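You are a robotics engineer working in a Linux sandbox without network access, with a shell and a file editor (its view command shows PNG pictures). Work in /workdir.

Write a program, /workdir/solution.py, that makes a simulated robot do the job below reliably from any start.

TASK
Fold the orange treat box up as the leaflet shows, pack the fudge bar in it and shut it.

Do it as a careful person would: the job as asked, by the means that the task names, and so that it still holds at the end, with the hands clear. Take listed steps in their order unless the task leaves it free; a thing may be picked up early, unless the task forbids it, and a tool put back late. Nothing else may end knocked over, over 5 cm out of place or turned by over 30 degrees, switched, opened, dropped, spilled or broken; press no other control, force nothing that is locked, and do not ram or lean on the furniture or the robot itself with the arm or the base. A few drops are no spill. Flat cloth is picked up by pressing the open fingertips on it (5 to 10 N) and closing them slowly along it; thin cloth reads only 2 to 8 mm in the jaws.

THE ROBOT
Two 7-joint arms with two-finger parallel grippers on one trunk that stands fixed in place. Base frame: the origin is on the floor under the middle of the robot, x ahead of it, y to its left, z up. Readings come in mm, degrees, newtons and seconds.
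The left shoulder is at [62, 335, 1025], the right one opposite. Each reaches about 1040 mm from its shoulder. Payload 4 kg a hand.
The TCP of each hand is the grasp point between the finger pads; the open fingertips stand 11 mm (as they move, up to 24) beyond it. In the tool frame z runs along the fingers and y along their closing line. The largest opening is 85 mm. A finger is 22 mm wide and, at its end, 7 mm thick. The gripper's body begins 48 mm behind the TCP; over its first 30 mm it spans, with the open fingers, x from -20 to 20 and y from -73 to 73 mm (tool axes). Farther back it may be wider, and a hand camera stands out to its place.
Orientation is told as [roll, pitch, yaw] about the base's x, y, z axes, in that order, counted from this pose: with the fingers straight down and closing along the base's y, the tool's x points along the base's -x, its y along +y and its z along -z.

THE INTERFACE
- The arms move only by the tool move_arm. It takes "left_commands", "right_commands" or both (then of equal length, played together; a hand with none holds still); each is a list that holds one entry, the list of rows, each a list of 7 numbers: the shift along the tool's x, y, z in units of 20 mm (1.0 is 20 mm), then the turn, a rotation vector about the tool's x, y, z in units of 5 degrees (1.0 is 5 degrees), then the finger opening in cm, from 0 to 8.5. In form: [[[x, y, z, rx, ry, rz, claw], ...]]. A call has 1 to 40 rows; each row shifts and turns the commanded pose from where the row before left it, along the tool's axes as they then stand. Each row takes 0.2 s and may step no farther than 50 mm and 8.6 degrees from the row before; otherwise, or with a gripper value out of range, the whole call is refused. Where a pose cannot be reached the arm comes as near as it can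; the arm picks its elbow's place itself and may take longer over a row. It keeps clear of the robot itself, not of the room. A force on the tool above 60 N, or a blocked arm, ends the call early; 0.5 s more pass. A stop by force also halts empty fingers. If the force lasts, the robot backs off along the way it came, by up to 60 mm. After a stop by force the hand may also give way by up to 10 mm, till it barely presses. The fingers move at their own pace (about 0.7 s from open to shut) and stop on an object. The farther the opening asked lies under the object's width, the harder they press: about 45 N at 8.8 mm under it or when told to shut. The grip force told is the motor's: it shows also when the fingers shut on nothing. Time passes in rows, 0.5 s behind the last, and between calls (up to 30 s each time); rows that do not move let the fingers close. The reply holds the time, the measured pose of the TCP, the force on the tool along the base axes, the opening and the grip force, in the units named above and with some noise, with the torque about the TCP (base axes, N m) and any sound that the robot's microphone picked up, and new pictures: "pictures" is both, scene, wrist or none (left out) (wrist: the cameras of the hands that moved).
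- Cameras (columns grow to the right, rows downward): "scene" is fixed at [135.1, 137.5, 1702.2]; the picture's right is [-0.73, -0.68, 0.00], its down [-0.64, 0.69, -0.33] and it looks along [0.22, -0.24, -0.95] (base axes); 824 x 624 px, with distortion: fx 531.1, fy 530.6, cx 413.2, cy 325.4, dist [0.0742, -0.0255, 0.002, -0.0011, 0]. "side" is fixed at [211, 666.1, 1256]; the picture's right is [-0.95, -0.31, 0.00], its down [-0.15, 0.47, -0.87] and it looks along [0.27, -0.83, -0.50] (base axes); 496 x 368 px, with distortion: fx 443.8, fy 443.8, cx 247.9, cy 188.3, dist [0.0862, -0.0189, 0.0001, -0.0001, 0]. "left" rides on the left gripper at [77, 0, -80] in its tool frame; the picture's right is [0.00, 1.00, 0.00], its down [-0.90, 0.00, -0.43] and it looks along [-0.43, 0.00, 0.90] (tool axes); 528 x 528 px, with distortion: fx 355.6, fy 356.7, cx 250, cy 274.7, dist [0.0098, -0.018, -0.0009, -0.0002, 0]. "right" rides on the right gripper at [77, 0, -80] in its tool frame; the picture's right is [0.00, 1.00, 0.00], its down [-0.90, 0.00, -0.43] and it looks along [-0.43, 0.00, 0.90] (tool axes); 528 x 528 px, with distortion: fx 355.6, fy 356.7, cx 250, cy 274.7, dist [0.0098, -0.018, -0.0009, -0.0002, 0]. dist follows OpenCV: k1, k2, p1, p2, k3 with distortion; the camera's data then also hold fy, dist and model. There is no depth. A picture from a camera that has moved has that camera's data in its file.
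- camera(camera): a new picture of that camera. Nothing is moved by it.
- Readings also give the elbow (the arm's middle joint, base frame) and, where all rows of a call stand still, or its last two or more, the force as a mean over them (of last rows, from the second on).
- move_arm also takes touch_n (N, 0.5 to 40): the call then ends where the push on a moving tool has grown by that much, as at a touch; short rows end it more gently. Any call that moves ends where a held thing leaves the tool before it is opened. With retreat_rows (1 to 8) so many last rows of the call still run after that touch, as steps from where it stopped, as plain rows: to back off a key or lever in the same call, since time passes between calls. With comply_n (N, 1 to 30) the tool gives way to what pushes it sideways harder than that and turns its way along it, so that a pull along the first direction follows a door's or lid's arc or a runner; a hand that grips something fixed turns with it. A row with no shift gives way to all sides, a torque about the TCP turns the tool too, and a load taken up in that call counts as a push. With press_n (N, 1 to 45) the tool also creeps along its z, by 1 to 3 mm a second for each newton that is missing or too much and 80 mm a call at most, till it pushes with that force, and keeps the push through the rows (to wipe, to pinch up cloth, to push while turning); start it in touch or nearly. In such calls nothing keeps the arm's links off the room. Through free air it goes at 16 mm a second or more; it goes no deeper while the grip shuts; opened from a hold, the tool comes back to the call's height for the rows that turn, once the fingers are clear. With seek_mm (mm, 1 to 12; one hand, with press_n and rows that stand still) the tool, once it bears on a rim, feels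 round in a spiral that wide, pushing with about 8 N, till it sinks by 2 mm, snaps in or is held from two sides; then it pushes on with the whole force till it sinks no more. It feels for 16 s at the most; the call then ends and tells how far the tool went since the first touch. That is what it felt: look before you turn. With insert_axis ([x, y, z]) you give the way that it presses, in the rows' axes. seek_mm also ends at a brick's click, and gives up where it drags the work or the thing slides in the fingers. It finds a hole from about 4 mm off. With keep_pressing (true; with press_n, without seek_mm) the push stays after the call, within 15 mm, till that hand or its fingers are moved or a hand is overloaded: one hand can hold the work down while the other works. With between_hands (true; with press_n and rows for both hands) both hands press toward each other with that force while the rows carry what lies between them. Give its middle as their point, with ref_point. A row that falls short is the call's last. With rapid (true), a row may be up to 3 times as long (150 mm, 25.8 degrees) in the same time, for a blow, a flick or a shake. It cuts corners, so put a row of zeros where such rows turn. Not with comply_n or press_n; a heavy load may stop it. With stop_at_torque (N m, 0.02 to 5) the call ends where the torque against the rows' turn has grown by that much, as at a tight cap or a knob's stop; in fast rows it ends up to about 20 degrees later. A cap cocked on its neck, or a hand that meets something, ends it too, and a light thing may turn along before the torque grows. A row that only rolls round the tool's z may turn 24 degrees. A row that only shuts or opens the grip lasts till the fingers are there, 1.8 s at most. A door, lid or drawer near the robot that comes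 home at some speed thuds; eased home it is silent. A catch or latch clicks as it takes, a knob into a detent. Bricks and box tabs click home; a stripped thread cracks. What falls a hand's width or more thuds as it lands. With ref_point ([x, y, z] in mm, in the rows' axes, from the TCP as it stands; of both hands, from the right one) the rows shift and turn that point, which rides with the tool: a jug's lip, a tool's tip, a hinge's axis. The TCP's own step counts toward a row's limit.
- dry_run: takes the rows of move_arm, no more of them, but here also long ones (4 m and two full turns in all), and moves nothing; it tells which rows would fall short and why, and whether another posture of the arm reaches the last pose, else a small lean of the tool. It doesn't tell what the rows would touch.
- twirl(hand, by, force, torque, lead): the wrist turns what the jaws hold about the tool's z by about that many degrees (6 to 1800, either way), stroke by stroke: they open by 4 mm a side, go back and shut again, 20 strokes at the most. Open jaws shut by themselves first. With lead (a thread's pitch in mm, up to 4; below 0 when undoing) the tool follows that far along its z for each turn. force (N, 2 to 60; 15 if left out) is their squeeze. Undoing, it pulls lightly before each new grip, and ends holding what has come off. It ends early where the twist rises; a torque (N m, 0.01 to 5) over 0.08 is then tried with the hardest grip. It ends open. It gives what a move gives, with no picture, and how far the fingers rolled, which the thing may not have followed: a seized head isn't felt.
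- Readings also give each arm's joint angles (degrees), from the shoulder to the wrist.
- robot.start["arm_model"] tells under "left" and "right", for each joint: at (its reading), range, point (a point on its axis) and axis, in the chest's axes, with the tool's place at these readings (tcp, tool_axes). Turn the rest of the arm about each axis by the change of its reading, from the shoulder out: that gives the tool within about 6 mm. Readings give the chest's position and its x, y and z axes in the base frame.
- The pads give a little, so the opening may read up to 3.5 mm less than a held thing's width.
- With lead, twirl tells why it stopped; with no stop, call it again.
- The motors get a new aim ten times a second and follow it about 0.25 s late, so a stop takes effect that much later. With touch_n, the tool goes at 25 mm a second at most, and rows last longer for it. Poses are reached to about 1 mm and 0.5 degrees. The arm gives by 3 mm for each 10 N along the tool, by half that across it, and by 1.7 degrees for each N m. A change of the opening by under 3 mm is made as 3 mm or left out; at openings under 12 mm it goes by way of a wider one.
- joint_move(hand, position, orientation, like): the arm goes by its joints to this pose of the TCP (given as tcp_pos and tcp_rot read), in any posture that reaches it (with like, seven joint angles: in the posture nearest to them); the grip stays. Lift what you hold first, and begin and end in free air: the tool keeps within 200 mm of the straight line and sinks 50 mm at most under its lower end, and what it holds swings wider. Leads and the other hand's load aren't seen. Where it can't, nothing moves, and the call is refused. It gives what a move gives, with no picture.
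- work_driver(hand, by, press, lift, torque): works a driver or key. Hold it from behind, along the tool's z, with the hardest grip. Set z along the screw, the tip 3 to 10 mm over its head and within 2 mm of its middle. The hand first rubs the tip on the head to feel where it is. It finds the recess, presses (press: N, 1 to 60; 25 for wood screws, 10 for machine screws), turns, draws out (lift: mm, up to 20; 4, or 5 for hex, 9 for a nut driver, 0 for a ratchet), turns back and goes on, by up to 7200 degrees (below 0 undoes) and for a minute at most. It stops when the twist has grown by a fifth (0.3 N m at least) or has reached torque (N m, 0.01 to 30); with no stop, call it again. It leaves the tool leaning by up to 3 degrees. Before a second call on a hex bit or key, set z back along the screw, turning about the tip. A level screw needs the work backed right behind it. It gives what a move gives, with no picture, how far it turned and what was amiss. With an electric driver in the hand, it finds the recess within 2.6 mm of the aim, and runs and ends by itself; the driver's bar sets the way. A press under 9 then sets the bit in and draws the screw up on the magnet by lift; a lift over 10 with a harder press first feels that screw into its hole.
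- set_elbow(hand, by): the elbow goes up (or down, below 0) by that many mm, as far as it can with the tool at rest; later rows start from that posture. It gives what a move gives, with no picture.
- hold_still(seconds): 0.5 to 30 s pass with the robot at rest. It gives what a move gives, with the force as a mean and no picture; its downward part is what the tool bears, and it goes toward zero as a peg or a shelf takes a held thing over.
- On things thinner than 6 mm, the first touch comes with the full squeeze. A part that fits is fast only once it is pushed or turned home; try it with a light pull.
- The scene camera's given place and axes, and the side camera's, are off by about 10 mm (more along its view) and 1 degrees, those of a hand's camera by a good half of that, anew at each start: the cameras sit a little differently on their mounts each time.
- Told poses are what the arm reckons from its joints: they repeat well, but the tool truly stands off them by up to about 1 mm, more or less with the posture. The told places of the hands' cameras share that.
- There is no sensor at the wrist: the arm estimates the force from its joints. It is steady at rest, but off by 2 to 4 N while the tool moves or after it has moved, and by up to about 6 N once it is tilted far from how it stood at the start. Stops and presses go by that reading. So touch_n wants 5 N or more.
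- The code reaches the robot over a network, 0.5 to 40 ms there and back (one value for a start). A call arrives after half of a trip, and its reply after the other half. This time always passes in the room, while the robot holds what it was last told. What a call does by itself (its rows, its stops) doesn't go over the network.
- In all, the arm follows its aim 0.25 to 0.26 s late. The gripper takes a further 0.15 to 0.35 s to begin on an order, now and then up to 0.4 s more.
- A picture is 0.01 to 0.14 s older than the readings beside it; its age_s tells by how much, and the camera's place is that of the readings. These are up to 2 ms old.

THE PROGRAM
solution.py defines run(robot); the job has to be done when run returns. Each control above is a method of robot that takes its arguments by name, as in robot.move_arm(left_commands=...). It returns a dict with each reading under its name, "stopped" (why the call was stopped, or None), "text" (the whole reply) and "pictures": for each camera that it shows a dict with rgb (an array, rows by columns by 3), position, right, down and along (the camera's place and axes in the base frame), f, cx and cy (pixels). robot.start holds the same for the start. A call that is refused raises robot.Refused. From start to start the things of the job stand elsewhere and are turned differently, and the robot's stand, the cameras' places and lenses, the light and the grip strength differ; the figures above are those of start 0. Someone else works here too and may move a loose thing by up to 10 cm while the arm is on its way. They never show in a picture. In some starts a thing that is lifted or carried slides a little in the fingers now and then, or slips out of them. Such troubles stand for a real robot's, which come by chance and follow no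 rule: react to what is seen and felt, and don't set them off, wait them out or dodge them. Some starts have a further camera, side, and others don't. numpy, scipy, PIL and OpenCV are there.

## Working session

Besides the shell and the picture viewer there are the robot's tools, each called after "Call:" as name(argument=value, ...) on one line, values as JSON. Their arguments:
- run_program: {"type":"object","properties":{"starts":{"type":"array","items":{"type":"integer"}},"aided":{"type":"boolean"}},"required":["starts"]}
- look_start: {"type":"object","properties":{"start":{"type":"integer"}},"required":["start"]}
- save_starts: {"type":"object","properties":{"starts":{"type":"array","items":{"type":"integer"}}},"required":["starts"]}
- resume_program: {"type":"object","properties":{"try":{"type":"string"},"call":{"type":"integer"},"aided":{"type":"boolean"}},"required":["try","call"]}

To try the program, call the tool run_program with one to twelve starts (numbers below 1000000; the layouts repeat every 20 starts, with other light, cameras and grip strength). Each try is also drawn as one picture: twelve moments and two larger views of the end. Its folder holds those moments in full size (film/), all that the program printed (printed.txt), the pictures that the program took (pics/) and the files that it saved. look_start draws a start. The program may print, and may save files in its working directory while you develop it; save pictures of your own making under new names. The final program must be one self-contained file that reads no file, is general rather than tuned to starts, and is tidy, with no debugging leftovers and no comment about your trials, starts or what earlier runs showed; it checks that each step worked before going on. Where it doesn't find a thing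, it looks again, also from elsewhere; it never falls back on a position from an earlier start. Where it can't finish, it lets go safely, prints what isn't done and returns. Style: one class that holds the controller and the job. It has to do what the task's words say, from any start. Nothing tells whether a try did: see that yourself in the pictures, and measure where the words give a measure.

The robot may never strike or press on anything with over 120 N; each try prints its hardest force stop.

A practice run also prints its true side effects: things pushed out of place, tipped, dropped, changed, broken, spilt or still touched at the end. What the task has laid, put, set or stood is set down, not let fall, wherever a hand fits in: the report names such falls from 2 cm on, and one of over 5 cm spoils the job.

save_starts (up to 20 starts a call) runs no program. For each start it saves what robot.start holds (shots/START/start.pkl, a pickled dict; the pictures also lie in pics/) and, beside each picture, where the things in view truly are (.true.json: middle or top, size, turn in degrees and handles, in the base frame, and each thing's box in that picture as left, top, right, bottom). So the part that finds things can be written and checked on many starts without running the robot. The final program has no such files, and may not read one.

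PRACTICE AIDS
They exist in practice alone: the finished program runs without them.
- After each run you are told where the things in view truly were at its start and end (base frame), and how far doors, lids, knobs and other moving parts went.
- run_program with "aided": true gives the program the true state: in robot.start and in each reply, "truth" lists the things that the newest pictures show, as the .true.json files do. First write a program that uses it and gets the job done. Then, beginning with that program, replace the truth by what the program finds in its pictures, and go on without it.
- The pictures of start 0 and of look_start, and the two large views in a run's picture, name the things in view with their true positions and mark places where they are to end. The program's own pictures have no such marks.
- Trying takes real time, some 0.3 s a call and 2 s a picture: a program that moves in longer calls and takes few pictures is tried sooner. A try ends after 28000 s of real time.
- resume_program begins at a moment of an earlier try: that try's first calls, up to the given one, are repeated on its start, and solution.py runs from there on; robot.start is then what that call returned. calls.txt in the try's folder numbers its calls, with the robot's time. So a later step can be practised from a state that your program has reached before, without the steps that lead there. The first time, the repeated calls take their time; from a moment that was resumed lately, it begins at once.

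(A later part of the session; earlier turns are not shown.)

View /tmp/m0.png

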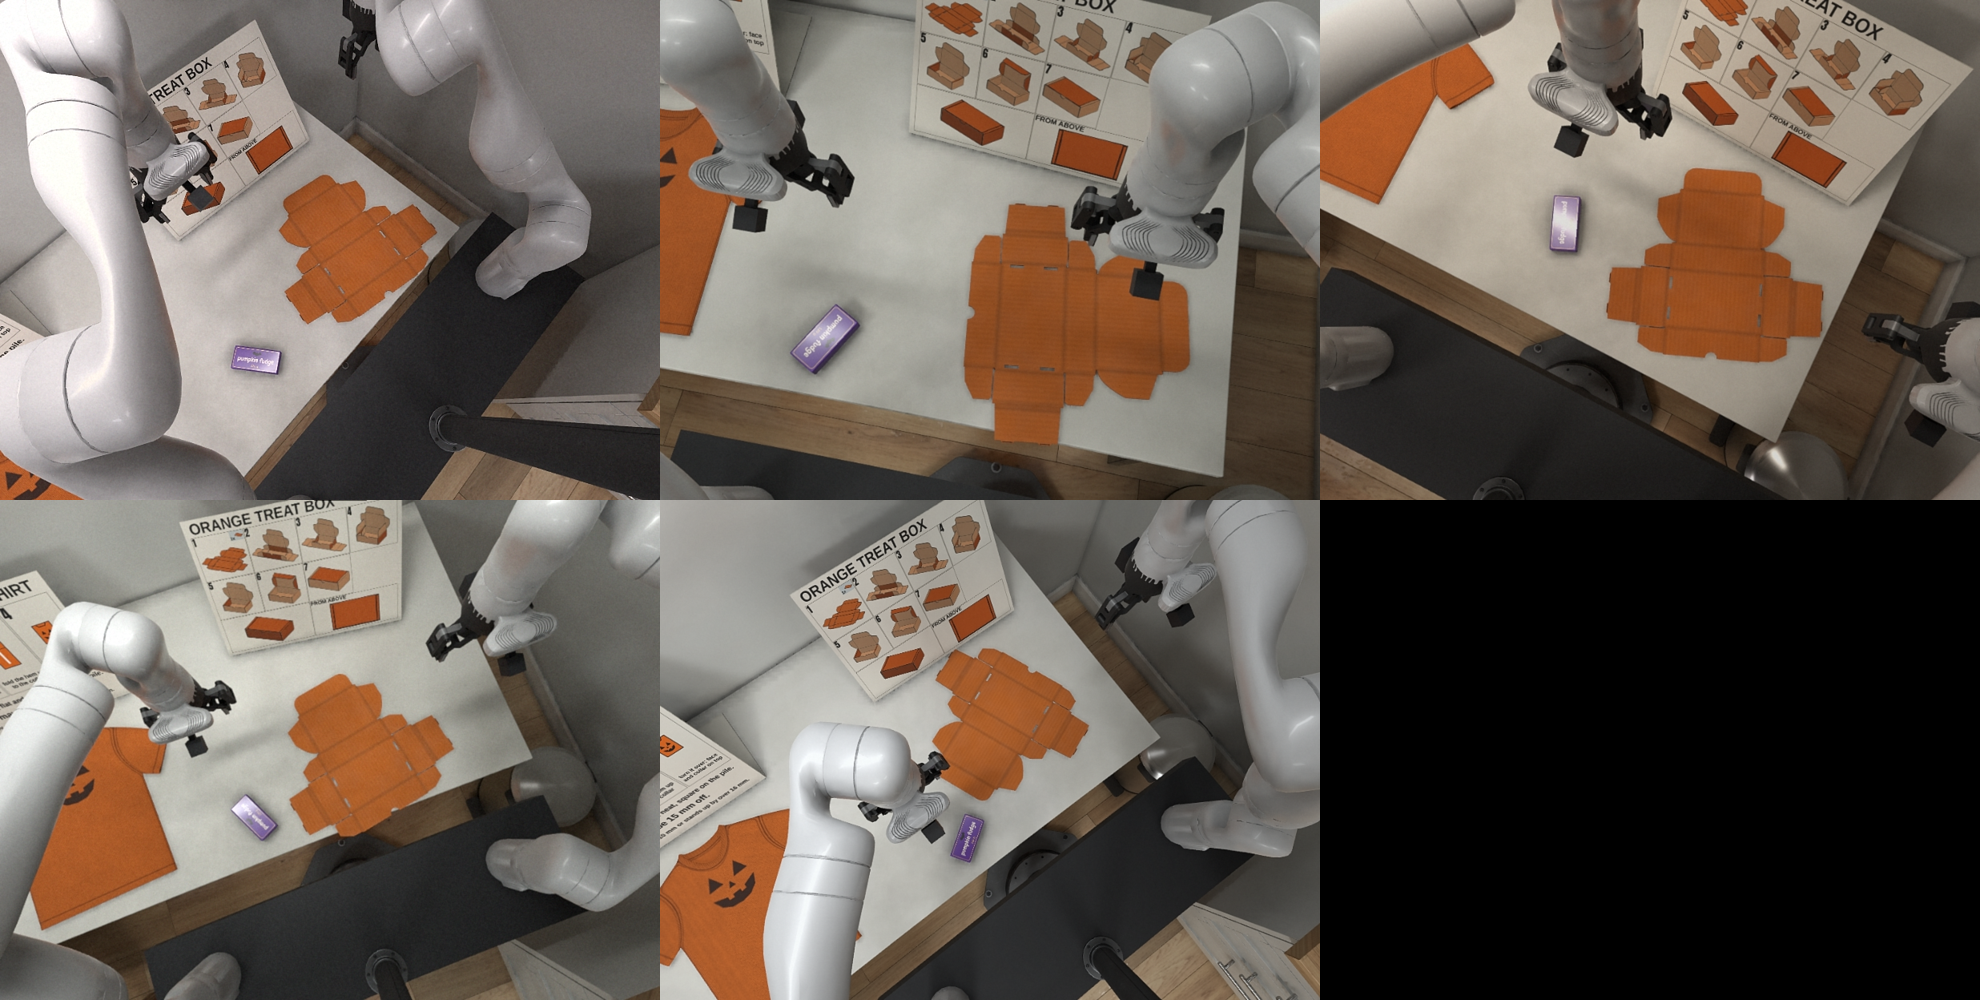

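View /tmp/m1.png

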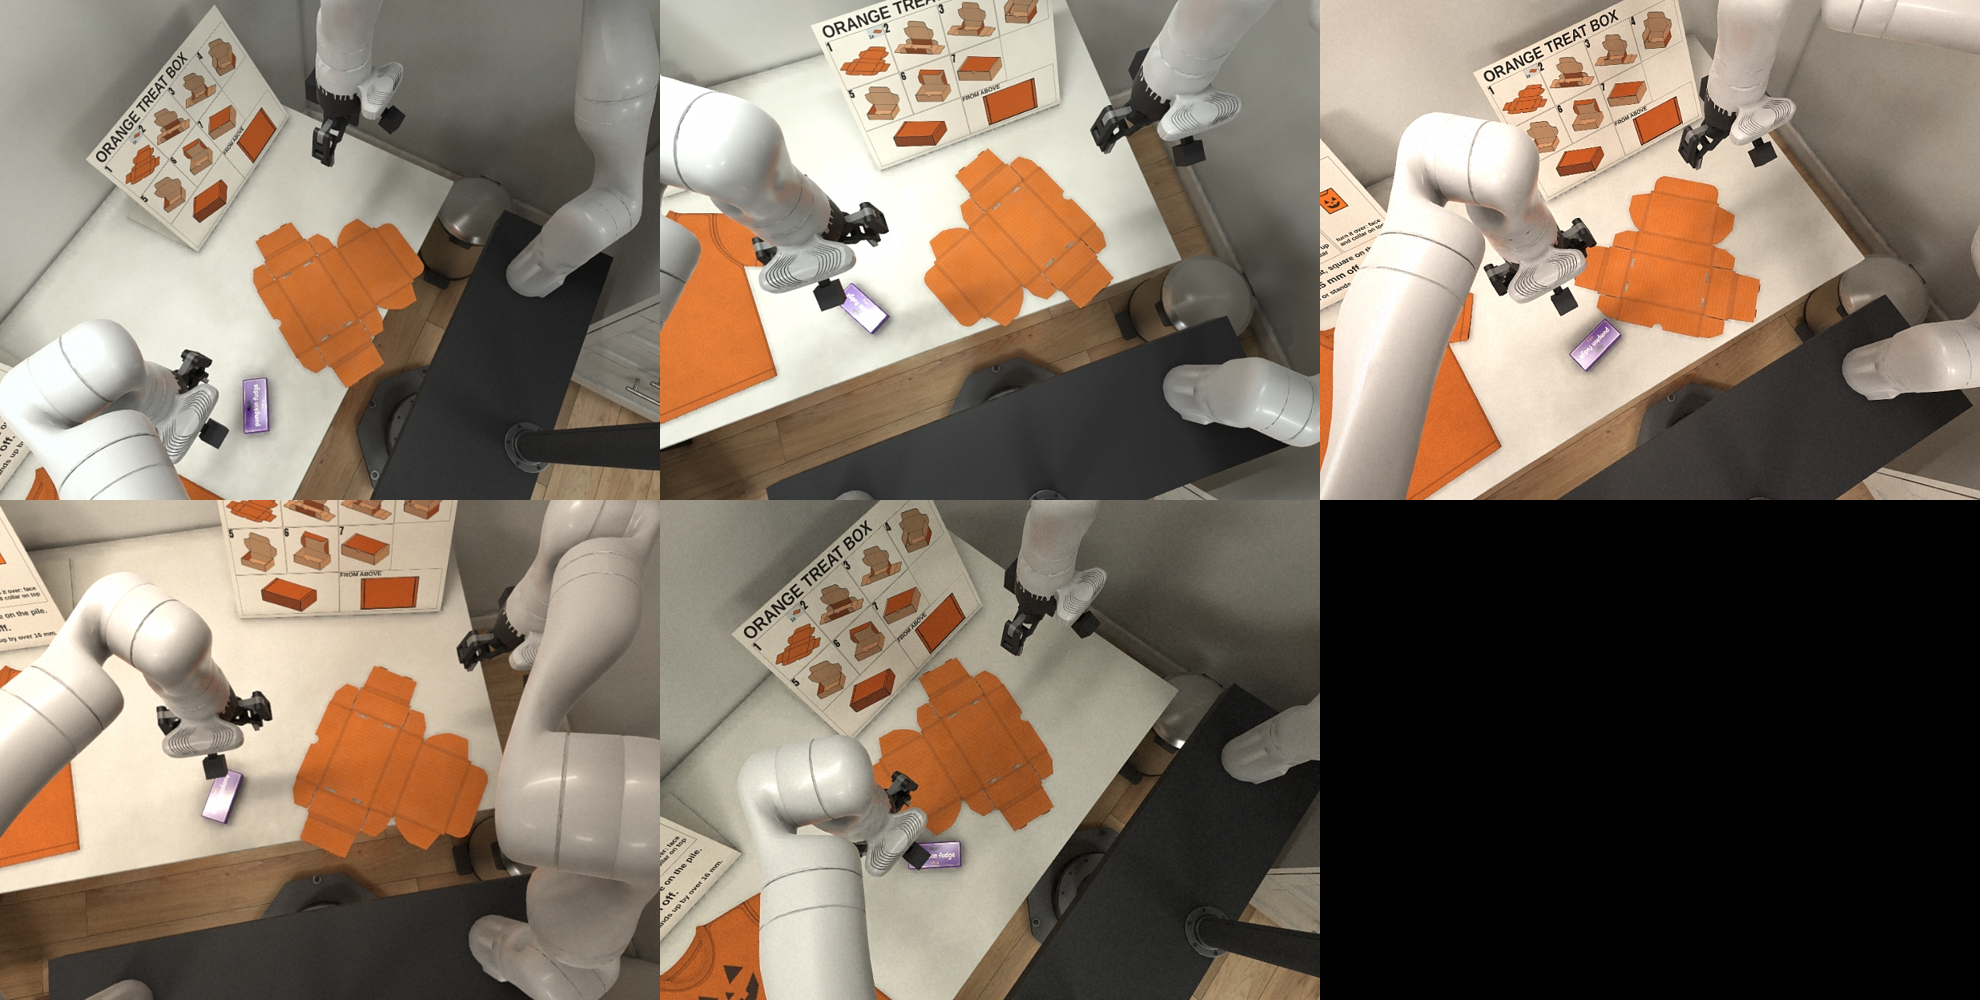

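View /tmp/m2.png

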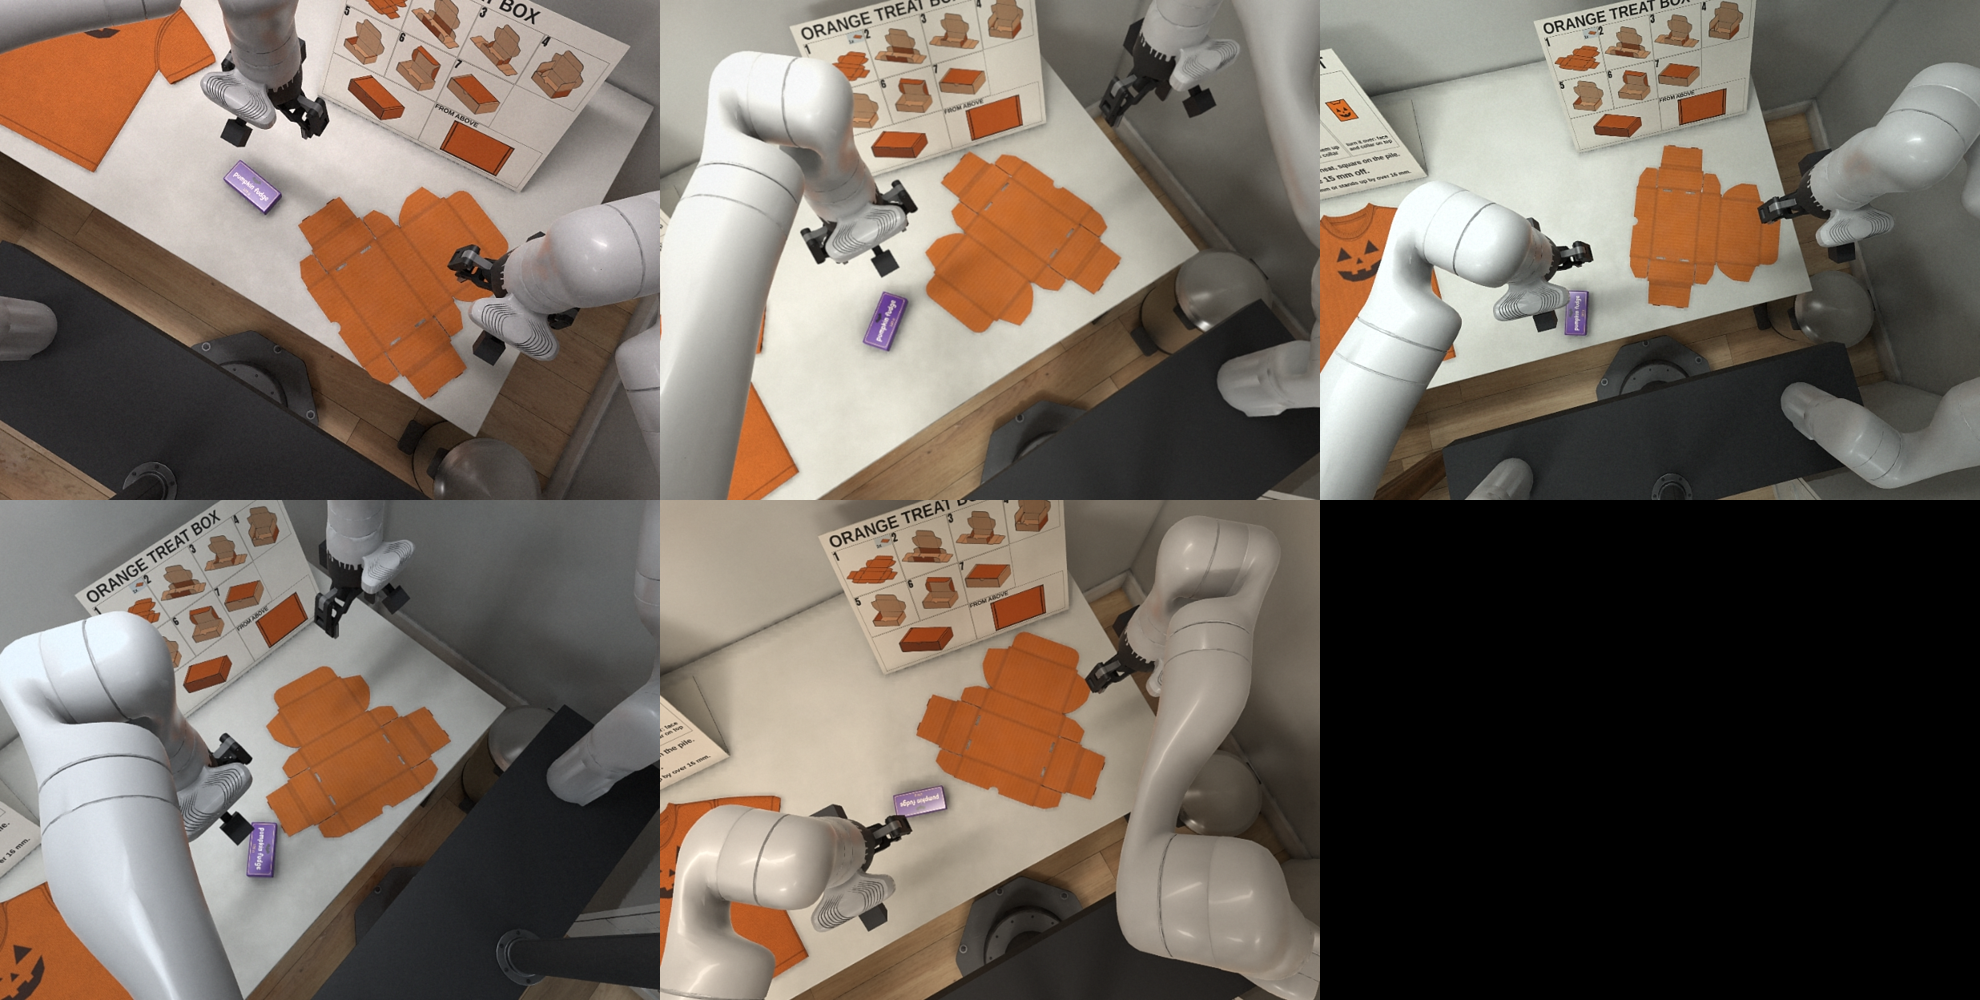

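View /tmp/m3.png

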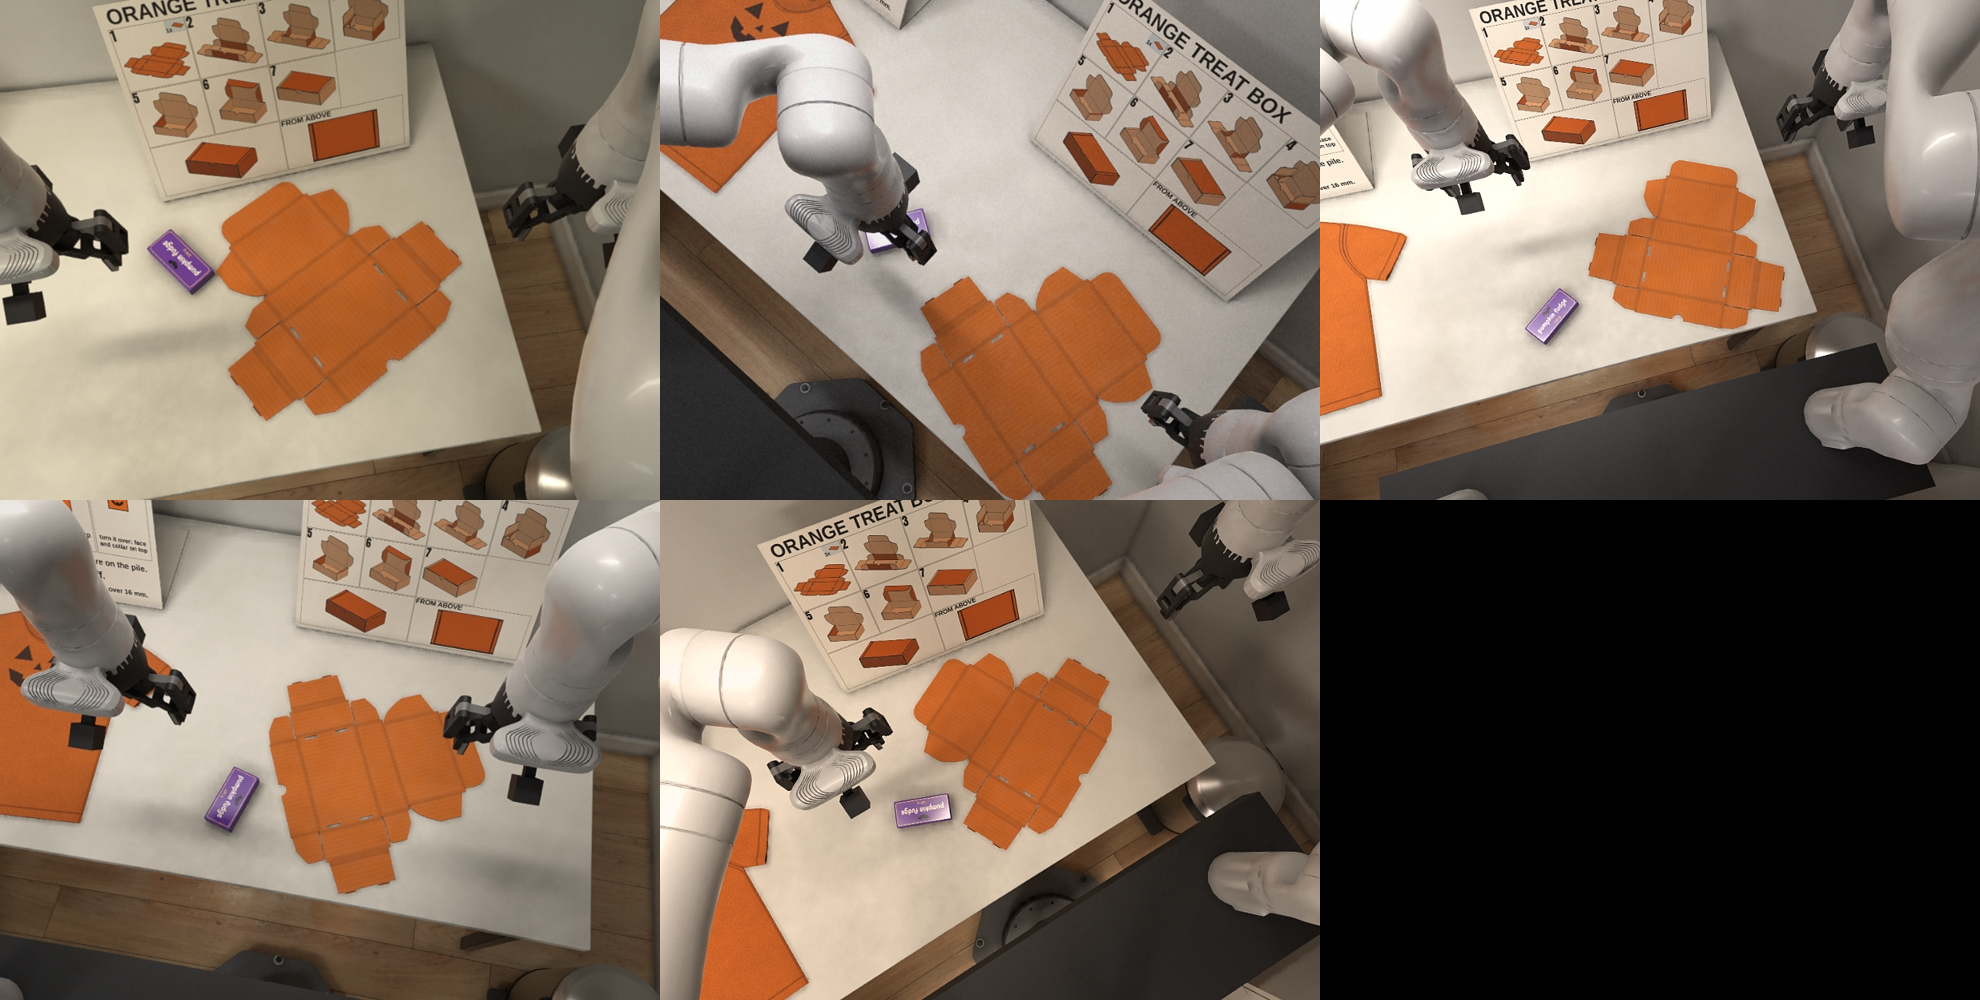

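```bash
mkdir -p /workdir/dev; cd /workdir; cat > dev/lib0.py <<'E'
import numpy as np, json, pickle
from scipy.spatial.transform import Rotation as Rot
R0=np.diag([-1.,1,-1])
def rpy2R(r): return Rot.from_euler('xyz',r,degrees=True).as_matrix()@R0
def R2rpy(R): return Rot.from_matrix(R@R0).as_euler('xyz',degrees=True)
class B:
    def __init__(s,robot):
        s.r=robot; s.last=robot.start
        s.cmd={h:s.pose(h) for h in('left','right')}
        s.w={h:min(85,s.last[h+'_width']) for h in('left','right')}
    def pose(s,h): return np.array(s.last[h+'_tcp_pos'],float),rpy2R(s.last[h+'_tcp_rot'])
    def go(s,h,p,R=None,w=None,v=40,av=8,**k):
        p0,Ra=s.cmd[h]; R=Ra if R is None else R; w=s.w[h] if w is None else w
        p=np.array(p,float); rv=Rot.from_matrix(Ra.T@R).as_rotvec()
        n=int(max(1,np.ceil(np.linalg.norm(p-p0)/v),np.ceil(np.degrees(np.linalg.norm(rv))/av)))
        rows=[];Rc=Ra
        for i in range(n):
            rows.append([*(Rc.T@(p-p0)/n/20),*(np.degrees(rv)/n/5),w/10]); Rc=Rc@Rot.from_rotvec(rv/n).as_matrix()
        for i in range(0,n,40):
            s.last=s.r.move_arm(**{h+'_commands':[[list(map(float,r)) for r in rows[i:i+40]]]},**k)
        s.cmd[h]=(p,R); s.w[h]=w
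        q,Q=s.pose(h)
        print(h,'err',np.round(q-p,1),np.round(np.degrees(Rot.from_matrix(Q@R.T).as_rotvec()),1),'F',s.last[h+'_wrist_force'],'w',s.last[h+'_width'],s.last['stopped'])
        if s.last['stopped']: s.cmd[h]=(q,Q)
        return s.last
E
cat dev/lib0.py > solution.py; cat >> solution.py <<'E'
def run(robot):
    b=B(robot)
    print(json.dumps(robot.start.get('truth')))
    b.go('right',[450,-450,1100])
    r=b.go('left',[560,-110,1010],rpy2R([0,-35,0]),pictures='wrist')
    print(r['text'])
    b.go('left',[640,-10,960],rpy2R([0,-35,0]),pictures='wrist')
    b.go('left',[640,-210,960],rpy2R([0,-35,0]),pictures='wrist')
    b.go('left',[360,-165,1000],rpy2R([0,25,0]),pictures='wrist')
    b.go('left',[330,-60,850],rpy2R([0,25,0]),pictures='wrist')
    b.go('left',[330,-250,850],rpy2R([0,25,0]),pictures='wrist')
    r=b.go('left',[470,-190,850],rpy2R([0,25,0]),pictures='both')
    print(r['text'])
    print(json.dumps(r.get('truth')))
    print([a for a in dir(robot) if not a.startswith('_')])
E
```

```text
(no output)
```

Call:
run_program(starts=[0], aided=true)

```text
start 0: the program ran to its end; ended at 13 s after 8 calls; force stops 0; side effects: none; picture: runs/002_start0/film.png
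truly, at the start (base frame, mm): orange treat box middle [315.0, -154.0, 741.0], turned -102.0 degrees; fudge bar middle [336.0, 173.0, 751.0], turned -146.0 degrees; orange treat box inside top [318.0, -155.0, 743.0], turned -102.0 degrees; orange treat box right lid wing middle [445.0, -279.0, 741.0], turned to 0.0 degrees (shut 90.0, open 0.0); orange treat box tuck flap middle [534.0, -202.0, 741.0], turned to -0.0 degrees (shut 90.0, open 0.0); orange treat box right back ear middle [366.0, -275.0, 741.0], turned to 0.0 degrees (shut 90.0, open 0.0); orange treat box lid middle [464.0, -187.0, 741.0], turned to -0.0 degrees (shut 90.0, open 0.0); box leaflet middle [751.0, -116.0, 873.0], turned -96.0 degrees; orange treat box left lid wing middle [485.0, -94.0, 741.0], turned to 0.0 degrees (shut 90.0, open 0.0); orange treat box left back ear middle [411.0, -65.0, 741.0], turned to 0.0 degrees (shut 90.0, open 0.0); orange treat box right inner wall middle [279.0, -319.0, 741.0], turned to 0.0 degrees (shut 90.0, open 0.0); orange treat box right wall top middle [285.0, -292.0, 741.0], turned to 0.0 degrees (shut 90.0, open 0.0); orange treat box back wall middle [390.0, -171.0, 741.0], turned to -0.0 degrees (shut 90.0, open 0.0); orange treat box left inner wall middle [350.0, 10.0, 741.0], turned to 0.0 degrees (shut 90.0, open 0.0); orange treat box right outer wall middle [291.0, -265.0, 741.0], turned to -0.0 degrees (shut 90.0, open 0.0); orange treat box left wall top middle [344.0, -17.0, 741.0], turned to 0.0 degrees (shut 90.0, open 0.0)
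truly, at the end (base frame, mm): orange treat box middle [315.0, -154.0, 741.0], turned -102.0 degrees; fudge bar middle [336.0, 173.0, 751.0], turned -146.0 degrees; orange treat box inside top [318.0, -155.0, 743.0], turned -102.0 degrees; orange treat box back wall middle [390.0, -171.0, 741.0], turned to -0.0 degrees (shut 90.0, open 0.0); orange treat box lid middle [464.0, -187.0, 741.0], turned to -0.0 degrees (shut 90.0, open 0.0); orange treat box right lid wing middle [445.0, -279.0, 741.0], turned to 0.0 degrees (shut 90.0, open 0.0); orange treat box right back ear middle [366.0, -275.0, 741.0], turned to 0.0 degrees (shut 90.0, open 0.0); orange treat box tuck flap middle [534.0, -202.0, 741.0], turned to -0.0 degrees (shut 90.0, open 0.0); orange treat box right outer wall middle [291.0, -265.0, 741.0], turned to -0.0 degrees (shut 90.0, open 0.0); orange treat box left lid wing middle [485.0, -94.0, 741.0], turned to 0.0 degrees (shut 90.0, open 0.0); orange treat box left back ear middle [411.0, -65.0, 741.0], turned to 0.0 degrees (shut 90.0, open 0.0); orange treat box right wall top middle [285.0, -292.0, 741.0], turned to 0.0 degrees (shut 90.0, open 0.0); orange treat box right inner wall middle [279.0, -319.0, 741.0], turned to 0.0 degrees (shut 90.0, open 0.0); orange treat box left outer wall middle [339.0, -44.0, 741.0], turned to -0.0 degrees (shut 90.0, open 0.0); orange treat box front wall middle [240.0, -138.0, 741.0], turned to 0.0 degrees (shut 90.0, open 0.0); orange treat box right front ear middle [218.0, -243.0, 741.0], turned to -0.0 degrees (shut 90.0, open 0.0)
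truly, parts that move: orange treat box right lid wing turns from 90 (shut) to 0 (open) degrees: 0 at the start, 0 to 0 on the way, 0 at the end; orange treat box tuck flap turns from 90 (shut) to 0 (open) degrees: -0 at the start, -0 to -0 on the way, -0 at the end; orange treat box right back ear turns from 90 (shut) to 0 (open) degrees: 0 at the start, 0 to 0 on the way, 0 at the end; orange treat box lid turns from 90 (shut) to 0 (open) degrees: -0 at the start, -0 to -0 on the way, -0 at the end; orange treat box left lid wing turns from 90 (shut) to 0 (open) degrees: 0 at the start, 0 to 0 on the way, 0 at the end; orange treat box left back ear turns from 90 (shut) to 0 (open) degrees: 0 at the start, 0 to 0 on the way, 0 at the end; orange treat box right inner wall turns from 90 (shut) to 0 (open) degrees: 0 at the start, 0 to 0 on the way, 0 at the end; orange treat box right wall top turns from 90 (shut) to 0 (open) degrees: 0 at the start, 0 to 0 on the way, 0 at the end
pivot": [414.0, -176.0, 741.0], "now": -0.0, "shut_open": [90.0, 0.0]}, {"name": "orange treat box right lid wing", "centre": [445.0, -279.0, 741.0], "handles": [[453.0, -296.0, 741.0]], "moves": "turns", "axis": [-0.98, 0.21, 0.0], "pivot": [446.0, -261.0, 741.0], "now": 0.0, "shut_open": [90.0, 0.0]}, {"name": "orange treat box right back ear", "centre": [366.0, -275.0, 741.0], "handles": [[358.0, -292.0, 741.0]], "moves": "turns", "axis": [-0.98, 0.21, 0.0], "pivot": [372.0, -254.0, 741.0], "now": 0.0, "shut_open": [90.0, 0.0]}, {"name": "orange treat box tuck flap", "centre": [534.0, -202.0, 741.0], "handles": [[546.0, -205.0, 741.0]], "moves": "turns", "axis": [-0.21, -0.98, 0.0], "pivot": [513.0, -197.0, 741.0], "now": -0.0, "shut_open": [90.0, 0.0]}, {"name": "orange treat box right outer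 wall", "centre": [291.0, -265.0, 741.0], "moves": "turns", "axis": [-0.98, 0.21, 0.0], "pivot": [296.0, -240.0, 741.0], "now": -0.0, "shut_open": [90.0, 0.0]}, {"name": "orange treat box left lid wing", "centre": [485.0, -94.0, 741.0], "handles": [[499.0, -83.0, 741.0]], "moves": "turns", "axis": [0.98, -0.21, 0.0], "pivot": [478.0, -111.0, 741.0], "now": 0.0, "shut_open": [90.0, 0.0]}, {"name": "orange treat box left back ear", "centre": [411.0, -65.0, 741.0], "handles": [[411.0, -47.0, 741.0]], "moves": "turns", "axis": [0.98, -0.21, 0.0], "pivot": [409.0, -88.0, 741.0], "now": 0.0, "shut_open": [90.0, 0.0]}, {"name": "orange treat box right wall top", "centre": [285.0, -292.0, 741.0], "moves": "turns", "axis": [-0.98, 0.21, 0.0], "pivot": [285.0, -288.0, 741.0], "now": 0.0, "shut_open": [90.0, 0.0]}, {"name": "orange treat box right inner wall", "centre": [279.0, -319.0, 741.0], "handles": [[275.0, -334.0, 741.0]], "moves": "turns", "axis": [-0.98, 0.21, 0.0], "pivot": [284.0, -295.0, 741.0], "now": 0.0, "shut_open": [90.0, 0.0]}, {"name": "orange treat box left outer wall", "centre": [339.0, -44.0, 741.0], "moves": "turns", "axis": [0.98, -0.21, 0.0], "pivot": [333.0, -68.0, 741.0], "now": -0.0, "shut_open": [90.0, 0.0]}, {"name": "orange treat box front wall", "centre": [240.0, -138.0, 741.0], "moves": "turns", "axis": [0.21, 0.98, 0.0], "pivot": [263.0, -143.0, 741.0], "now": 0.0, "shut_open": [90.0, 0.0]}, {"name": "orange treat box right front ear", "centre": [218.0, -243.0, 741.0], "handles": [[218.0, -262.0, 741.0]], "moves": "turns", "axis": [-0.98, 0.21, 0.0], "pivot": [221.0, -221.0, 741.0], "now": -0.0, "shut_open": [90.0, 0.0]}]
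['Refused', 'start']
```

```bash
cd /workdir; ls -R runs/002_start0 | head -50; cut -c1-400 runs/002_start0/printed.txt; cat runs/002_start0/calls.txt
```

```text
runs/002_start0:
calls.txt
film
film.png
pics
printed.txt
solution.py

runs/002_start0/film:
00_0s.png
01_0s.png
02_6s.png
03_6s.png
04_6s.png
05_12s.png
06_12s.png
07_13s.png
08_13s.png
09_13s.png
10_13s.png
11_13s.png

runs/002_start0/pics:
000_left.json
000_left.png
000_right.json
000_right.png
000_scene.json
000_scene.png
000_side.json
000_side.png
002_left.json
002_left.png
003_left.json
003_left.png
004_left.json
004_left.png
006_left.json
006_left.png
007_left.json
007_left.png
008_left.json
008_left.png
010_left.json
010_left.png
010_scene.json
010_scene.png
[{"name": "orange treat box", "centre": [315.0, -154.0, 741.0], "size": [176.0, 105.0, 3.0], "yaw": -102.0, "tilt": 0, "foot_top_z": [740.0, 743.0]}, {"name": "fudge bar", "centre": [336.0, 173.0, 751.0], "size": [100.0, 48.0, 22.0], "yaw": -146.0, "tilt": 0, "foot_top_z": [740.0, 762.0]}, {"name": "orange treat box inside", "top": [318.0, -155.0, 743.0], "size": [132.0, 78.0], "yaw": -102.0}, {"n
right err [ 0.  -0.1  0.2] [ 0.  -0.2  0. ] F [0.7, -2.8, 0.4] w 85.3 None
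left err [-0.5 -0.2  0.3] [-0.1  0.2  0.2] F [-1.6, -1.7, -0.2] w 85.3 None
time: 3.0
left_tcp_pos: [559.5, -110.2, 1010.3]
left_tcp_rot: [-0.1, -34.8, 0.3]
left_wrist_force: [-1.6, -1.7, -0.2]
left_moment: [0.19, -0.22, 0.1]
left_width: 85.3
left_grasp_force: 0.0
left_joint angles: [51.2, 36.3, -4.3, 72.2, 37.5, 55.6, 108.1]
left_elbow: [219.8, 138.9, 1364.0]
right_tcp_pos: [450.5, -450.3, 1099.8]
right_tcp_rot: [0.0, 0.0, 0.0]
right_wrist_force: [0.0, -1.4, 0.3]
right_moment: [0.38, 0.09, 0.02]
right_width: 85.3
right_grasp_force: 0.1
right_joint angles: [32.8, 23.8, 76.6, 83.2, -23.1, 90.8, -137.8]
right_elbow: [213.1, -244.0, 1407.0]
left joints allow a turn about the tool's z of: [70.0, -340.0]
chest position: [0.0, -0.1, 1024.9]
chest axes: [[1.0, -0.0001, 0.0], [0.0001, 1.0, 0.0], [0.0, 0.0, 1.0]]
left err [-0.3 -0.3  0.4] [-0.2  0.3  0.1] F [-0.6, 1.2, -1.3] w 85.3 None
left err [-1.   0.2 -0.1] [ 0.1 -0.   0.1] F [0.1, 0.2, -1.4] w 85.3 None
left err [-0.1 -0.5  0.2] [ 0.  -0.1  0. ] F [-1.6, -0.3, -1.8] w 85.3 None
left err [-0.6 -0.3  0.5] [-0.1  0.   0. ] F [1.5, -0.6, 1.1] w 85.3 None
left err [-0.5 -0.4  0.7] [ 0.2 -0.1  0. ] F [-1.6, 0.2, -0.3] w 85.3 None
left err [-55.1 -22.9   0.1] [-0.1 -0.2  0.1] F [-1.5, 1.0, -1.1] w 85.3 None
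time: 12.9
left_tcp_pos: [414.9, -212.9, 850.1]
left_tcp_rot: [-0.1, 24.8, 0.1]
left_wrist_force: [-1.5, 1.0, -1.1]
left_moment: [-0.07, 0.03, -0.05]
left_width: 85.3
left_grasp_force: 0.0
left_joint angles: [47.9, 81.6, -24.7, 1.3, 4.6, 112.9, 126.1]
left_elbow: [342.9, 25.0, 1089.0]
left hand out of reach, approached as far as the arm can: row 3 (row 3: joint 4 at its end (1 is at the shoulder); short by 22.0 mm and 0.0 degrees)
right_tcp_pos: [450.6, -450.0, 1100.2]
right_tcp_rot: [0.0, -0.1, 0.0]
right_wrist_force: [1.1, -2.0, -1.1]
right_moment: [0.38, 0.29, -0.04]
right_width: 85.3
right_grasp_force: 0.0
right_joint angles: [32.8, 23.8, 76.5, 83.2, -23.1, 90.8, -137.8]
right_elbow: [213.1, -244.0, 1407.0]
left joints allow a turn about the tool's z of: [40.0, -300.0]
chest position: [0.0, 0.0, 1024.9]
chest axes: [[1.0, 0.0, 0.0], [0.0, 1.0, 0.0], [0.0, 0.0, 1.0]]
[{"name": "orange treat box", "centre": [315.0, -154.0, 741.0], "size": [176.0, 105.0, 3.0], "yaw": -102.0, "tilt": 0, "foot_top_z": [740.0, 743.0]}, {"name": "fudge bar", "centre": [336.0, 173.0, 751.0], "size": [100.0, 48.0, 22.0], "yaw": -146.0, "tilt": 0, "foot_top_z": [740.0, 762.0]}, {"name": "orange treat box inside", "top": [318.0, -155.0, 743.0], "size": [132.0, 78.0], "yaw": -102.0}, {"n
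['Refused', 'start']
1 1.4 s move_arm
2 3.0 s move_arm
3 4.3 s move_arm
4 6.0 s move_arm
5 8.3 s move_arm
6 9.9 s move_arm
7 11.5 s move_arm
8 12.9 s move_arm
```

```bash
cd /workdir; python3 - <<'E'
from PIL import Image
d='runs/002_start0/pics/'
W=Image.new('RGB',(1800,900))
for j,n in enumerate(['003','004']):
    W.paste(Image.open(d+n+'_left.png').rotate(180).resize((900,900),Image.LANCZOS),(900*j,0))
W.save('/tmp/a.png')
W=Image.new('RGB',(1400,1400))
for j,n in enumerate(['006','007','008','010']):
    W.paste(Image.open(d+n+'_left.png').rotate(180).resize((700,700),Image.LANCZOS),(700*(j%2),700*(j//2)))
W.save('/tmp/b.png')
E
```

```text
(no output)
```

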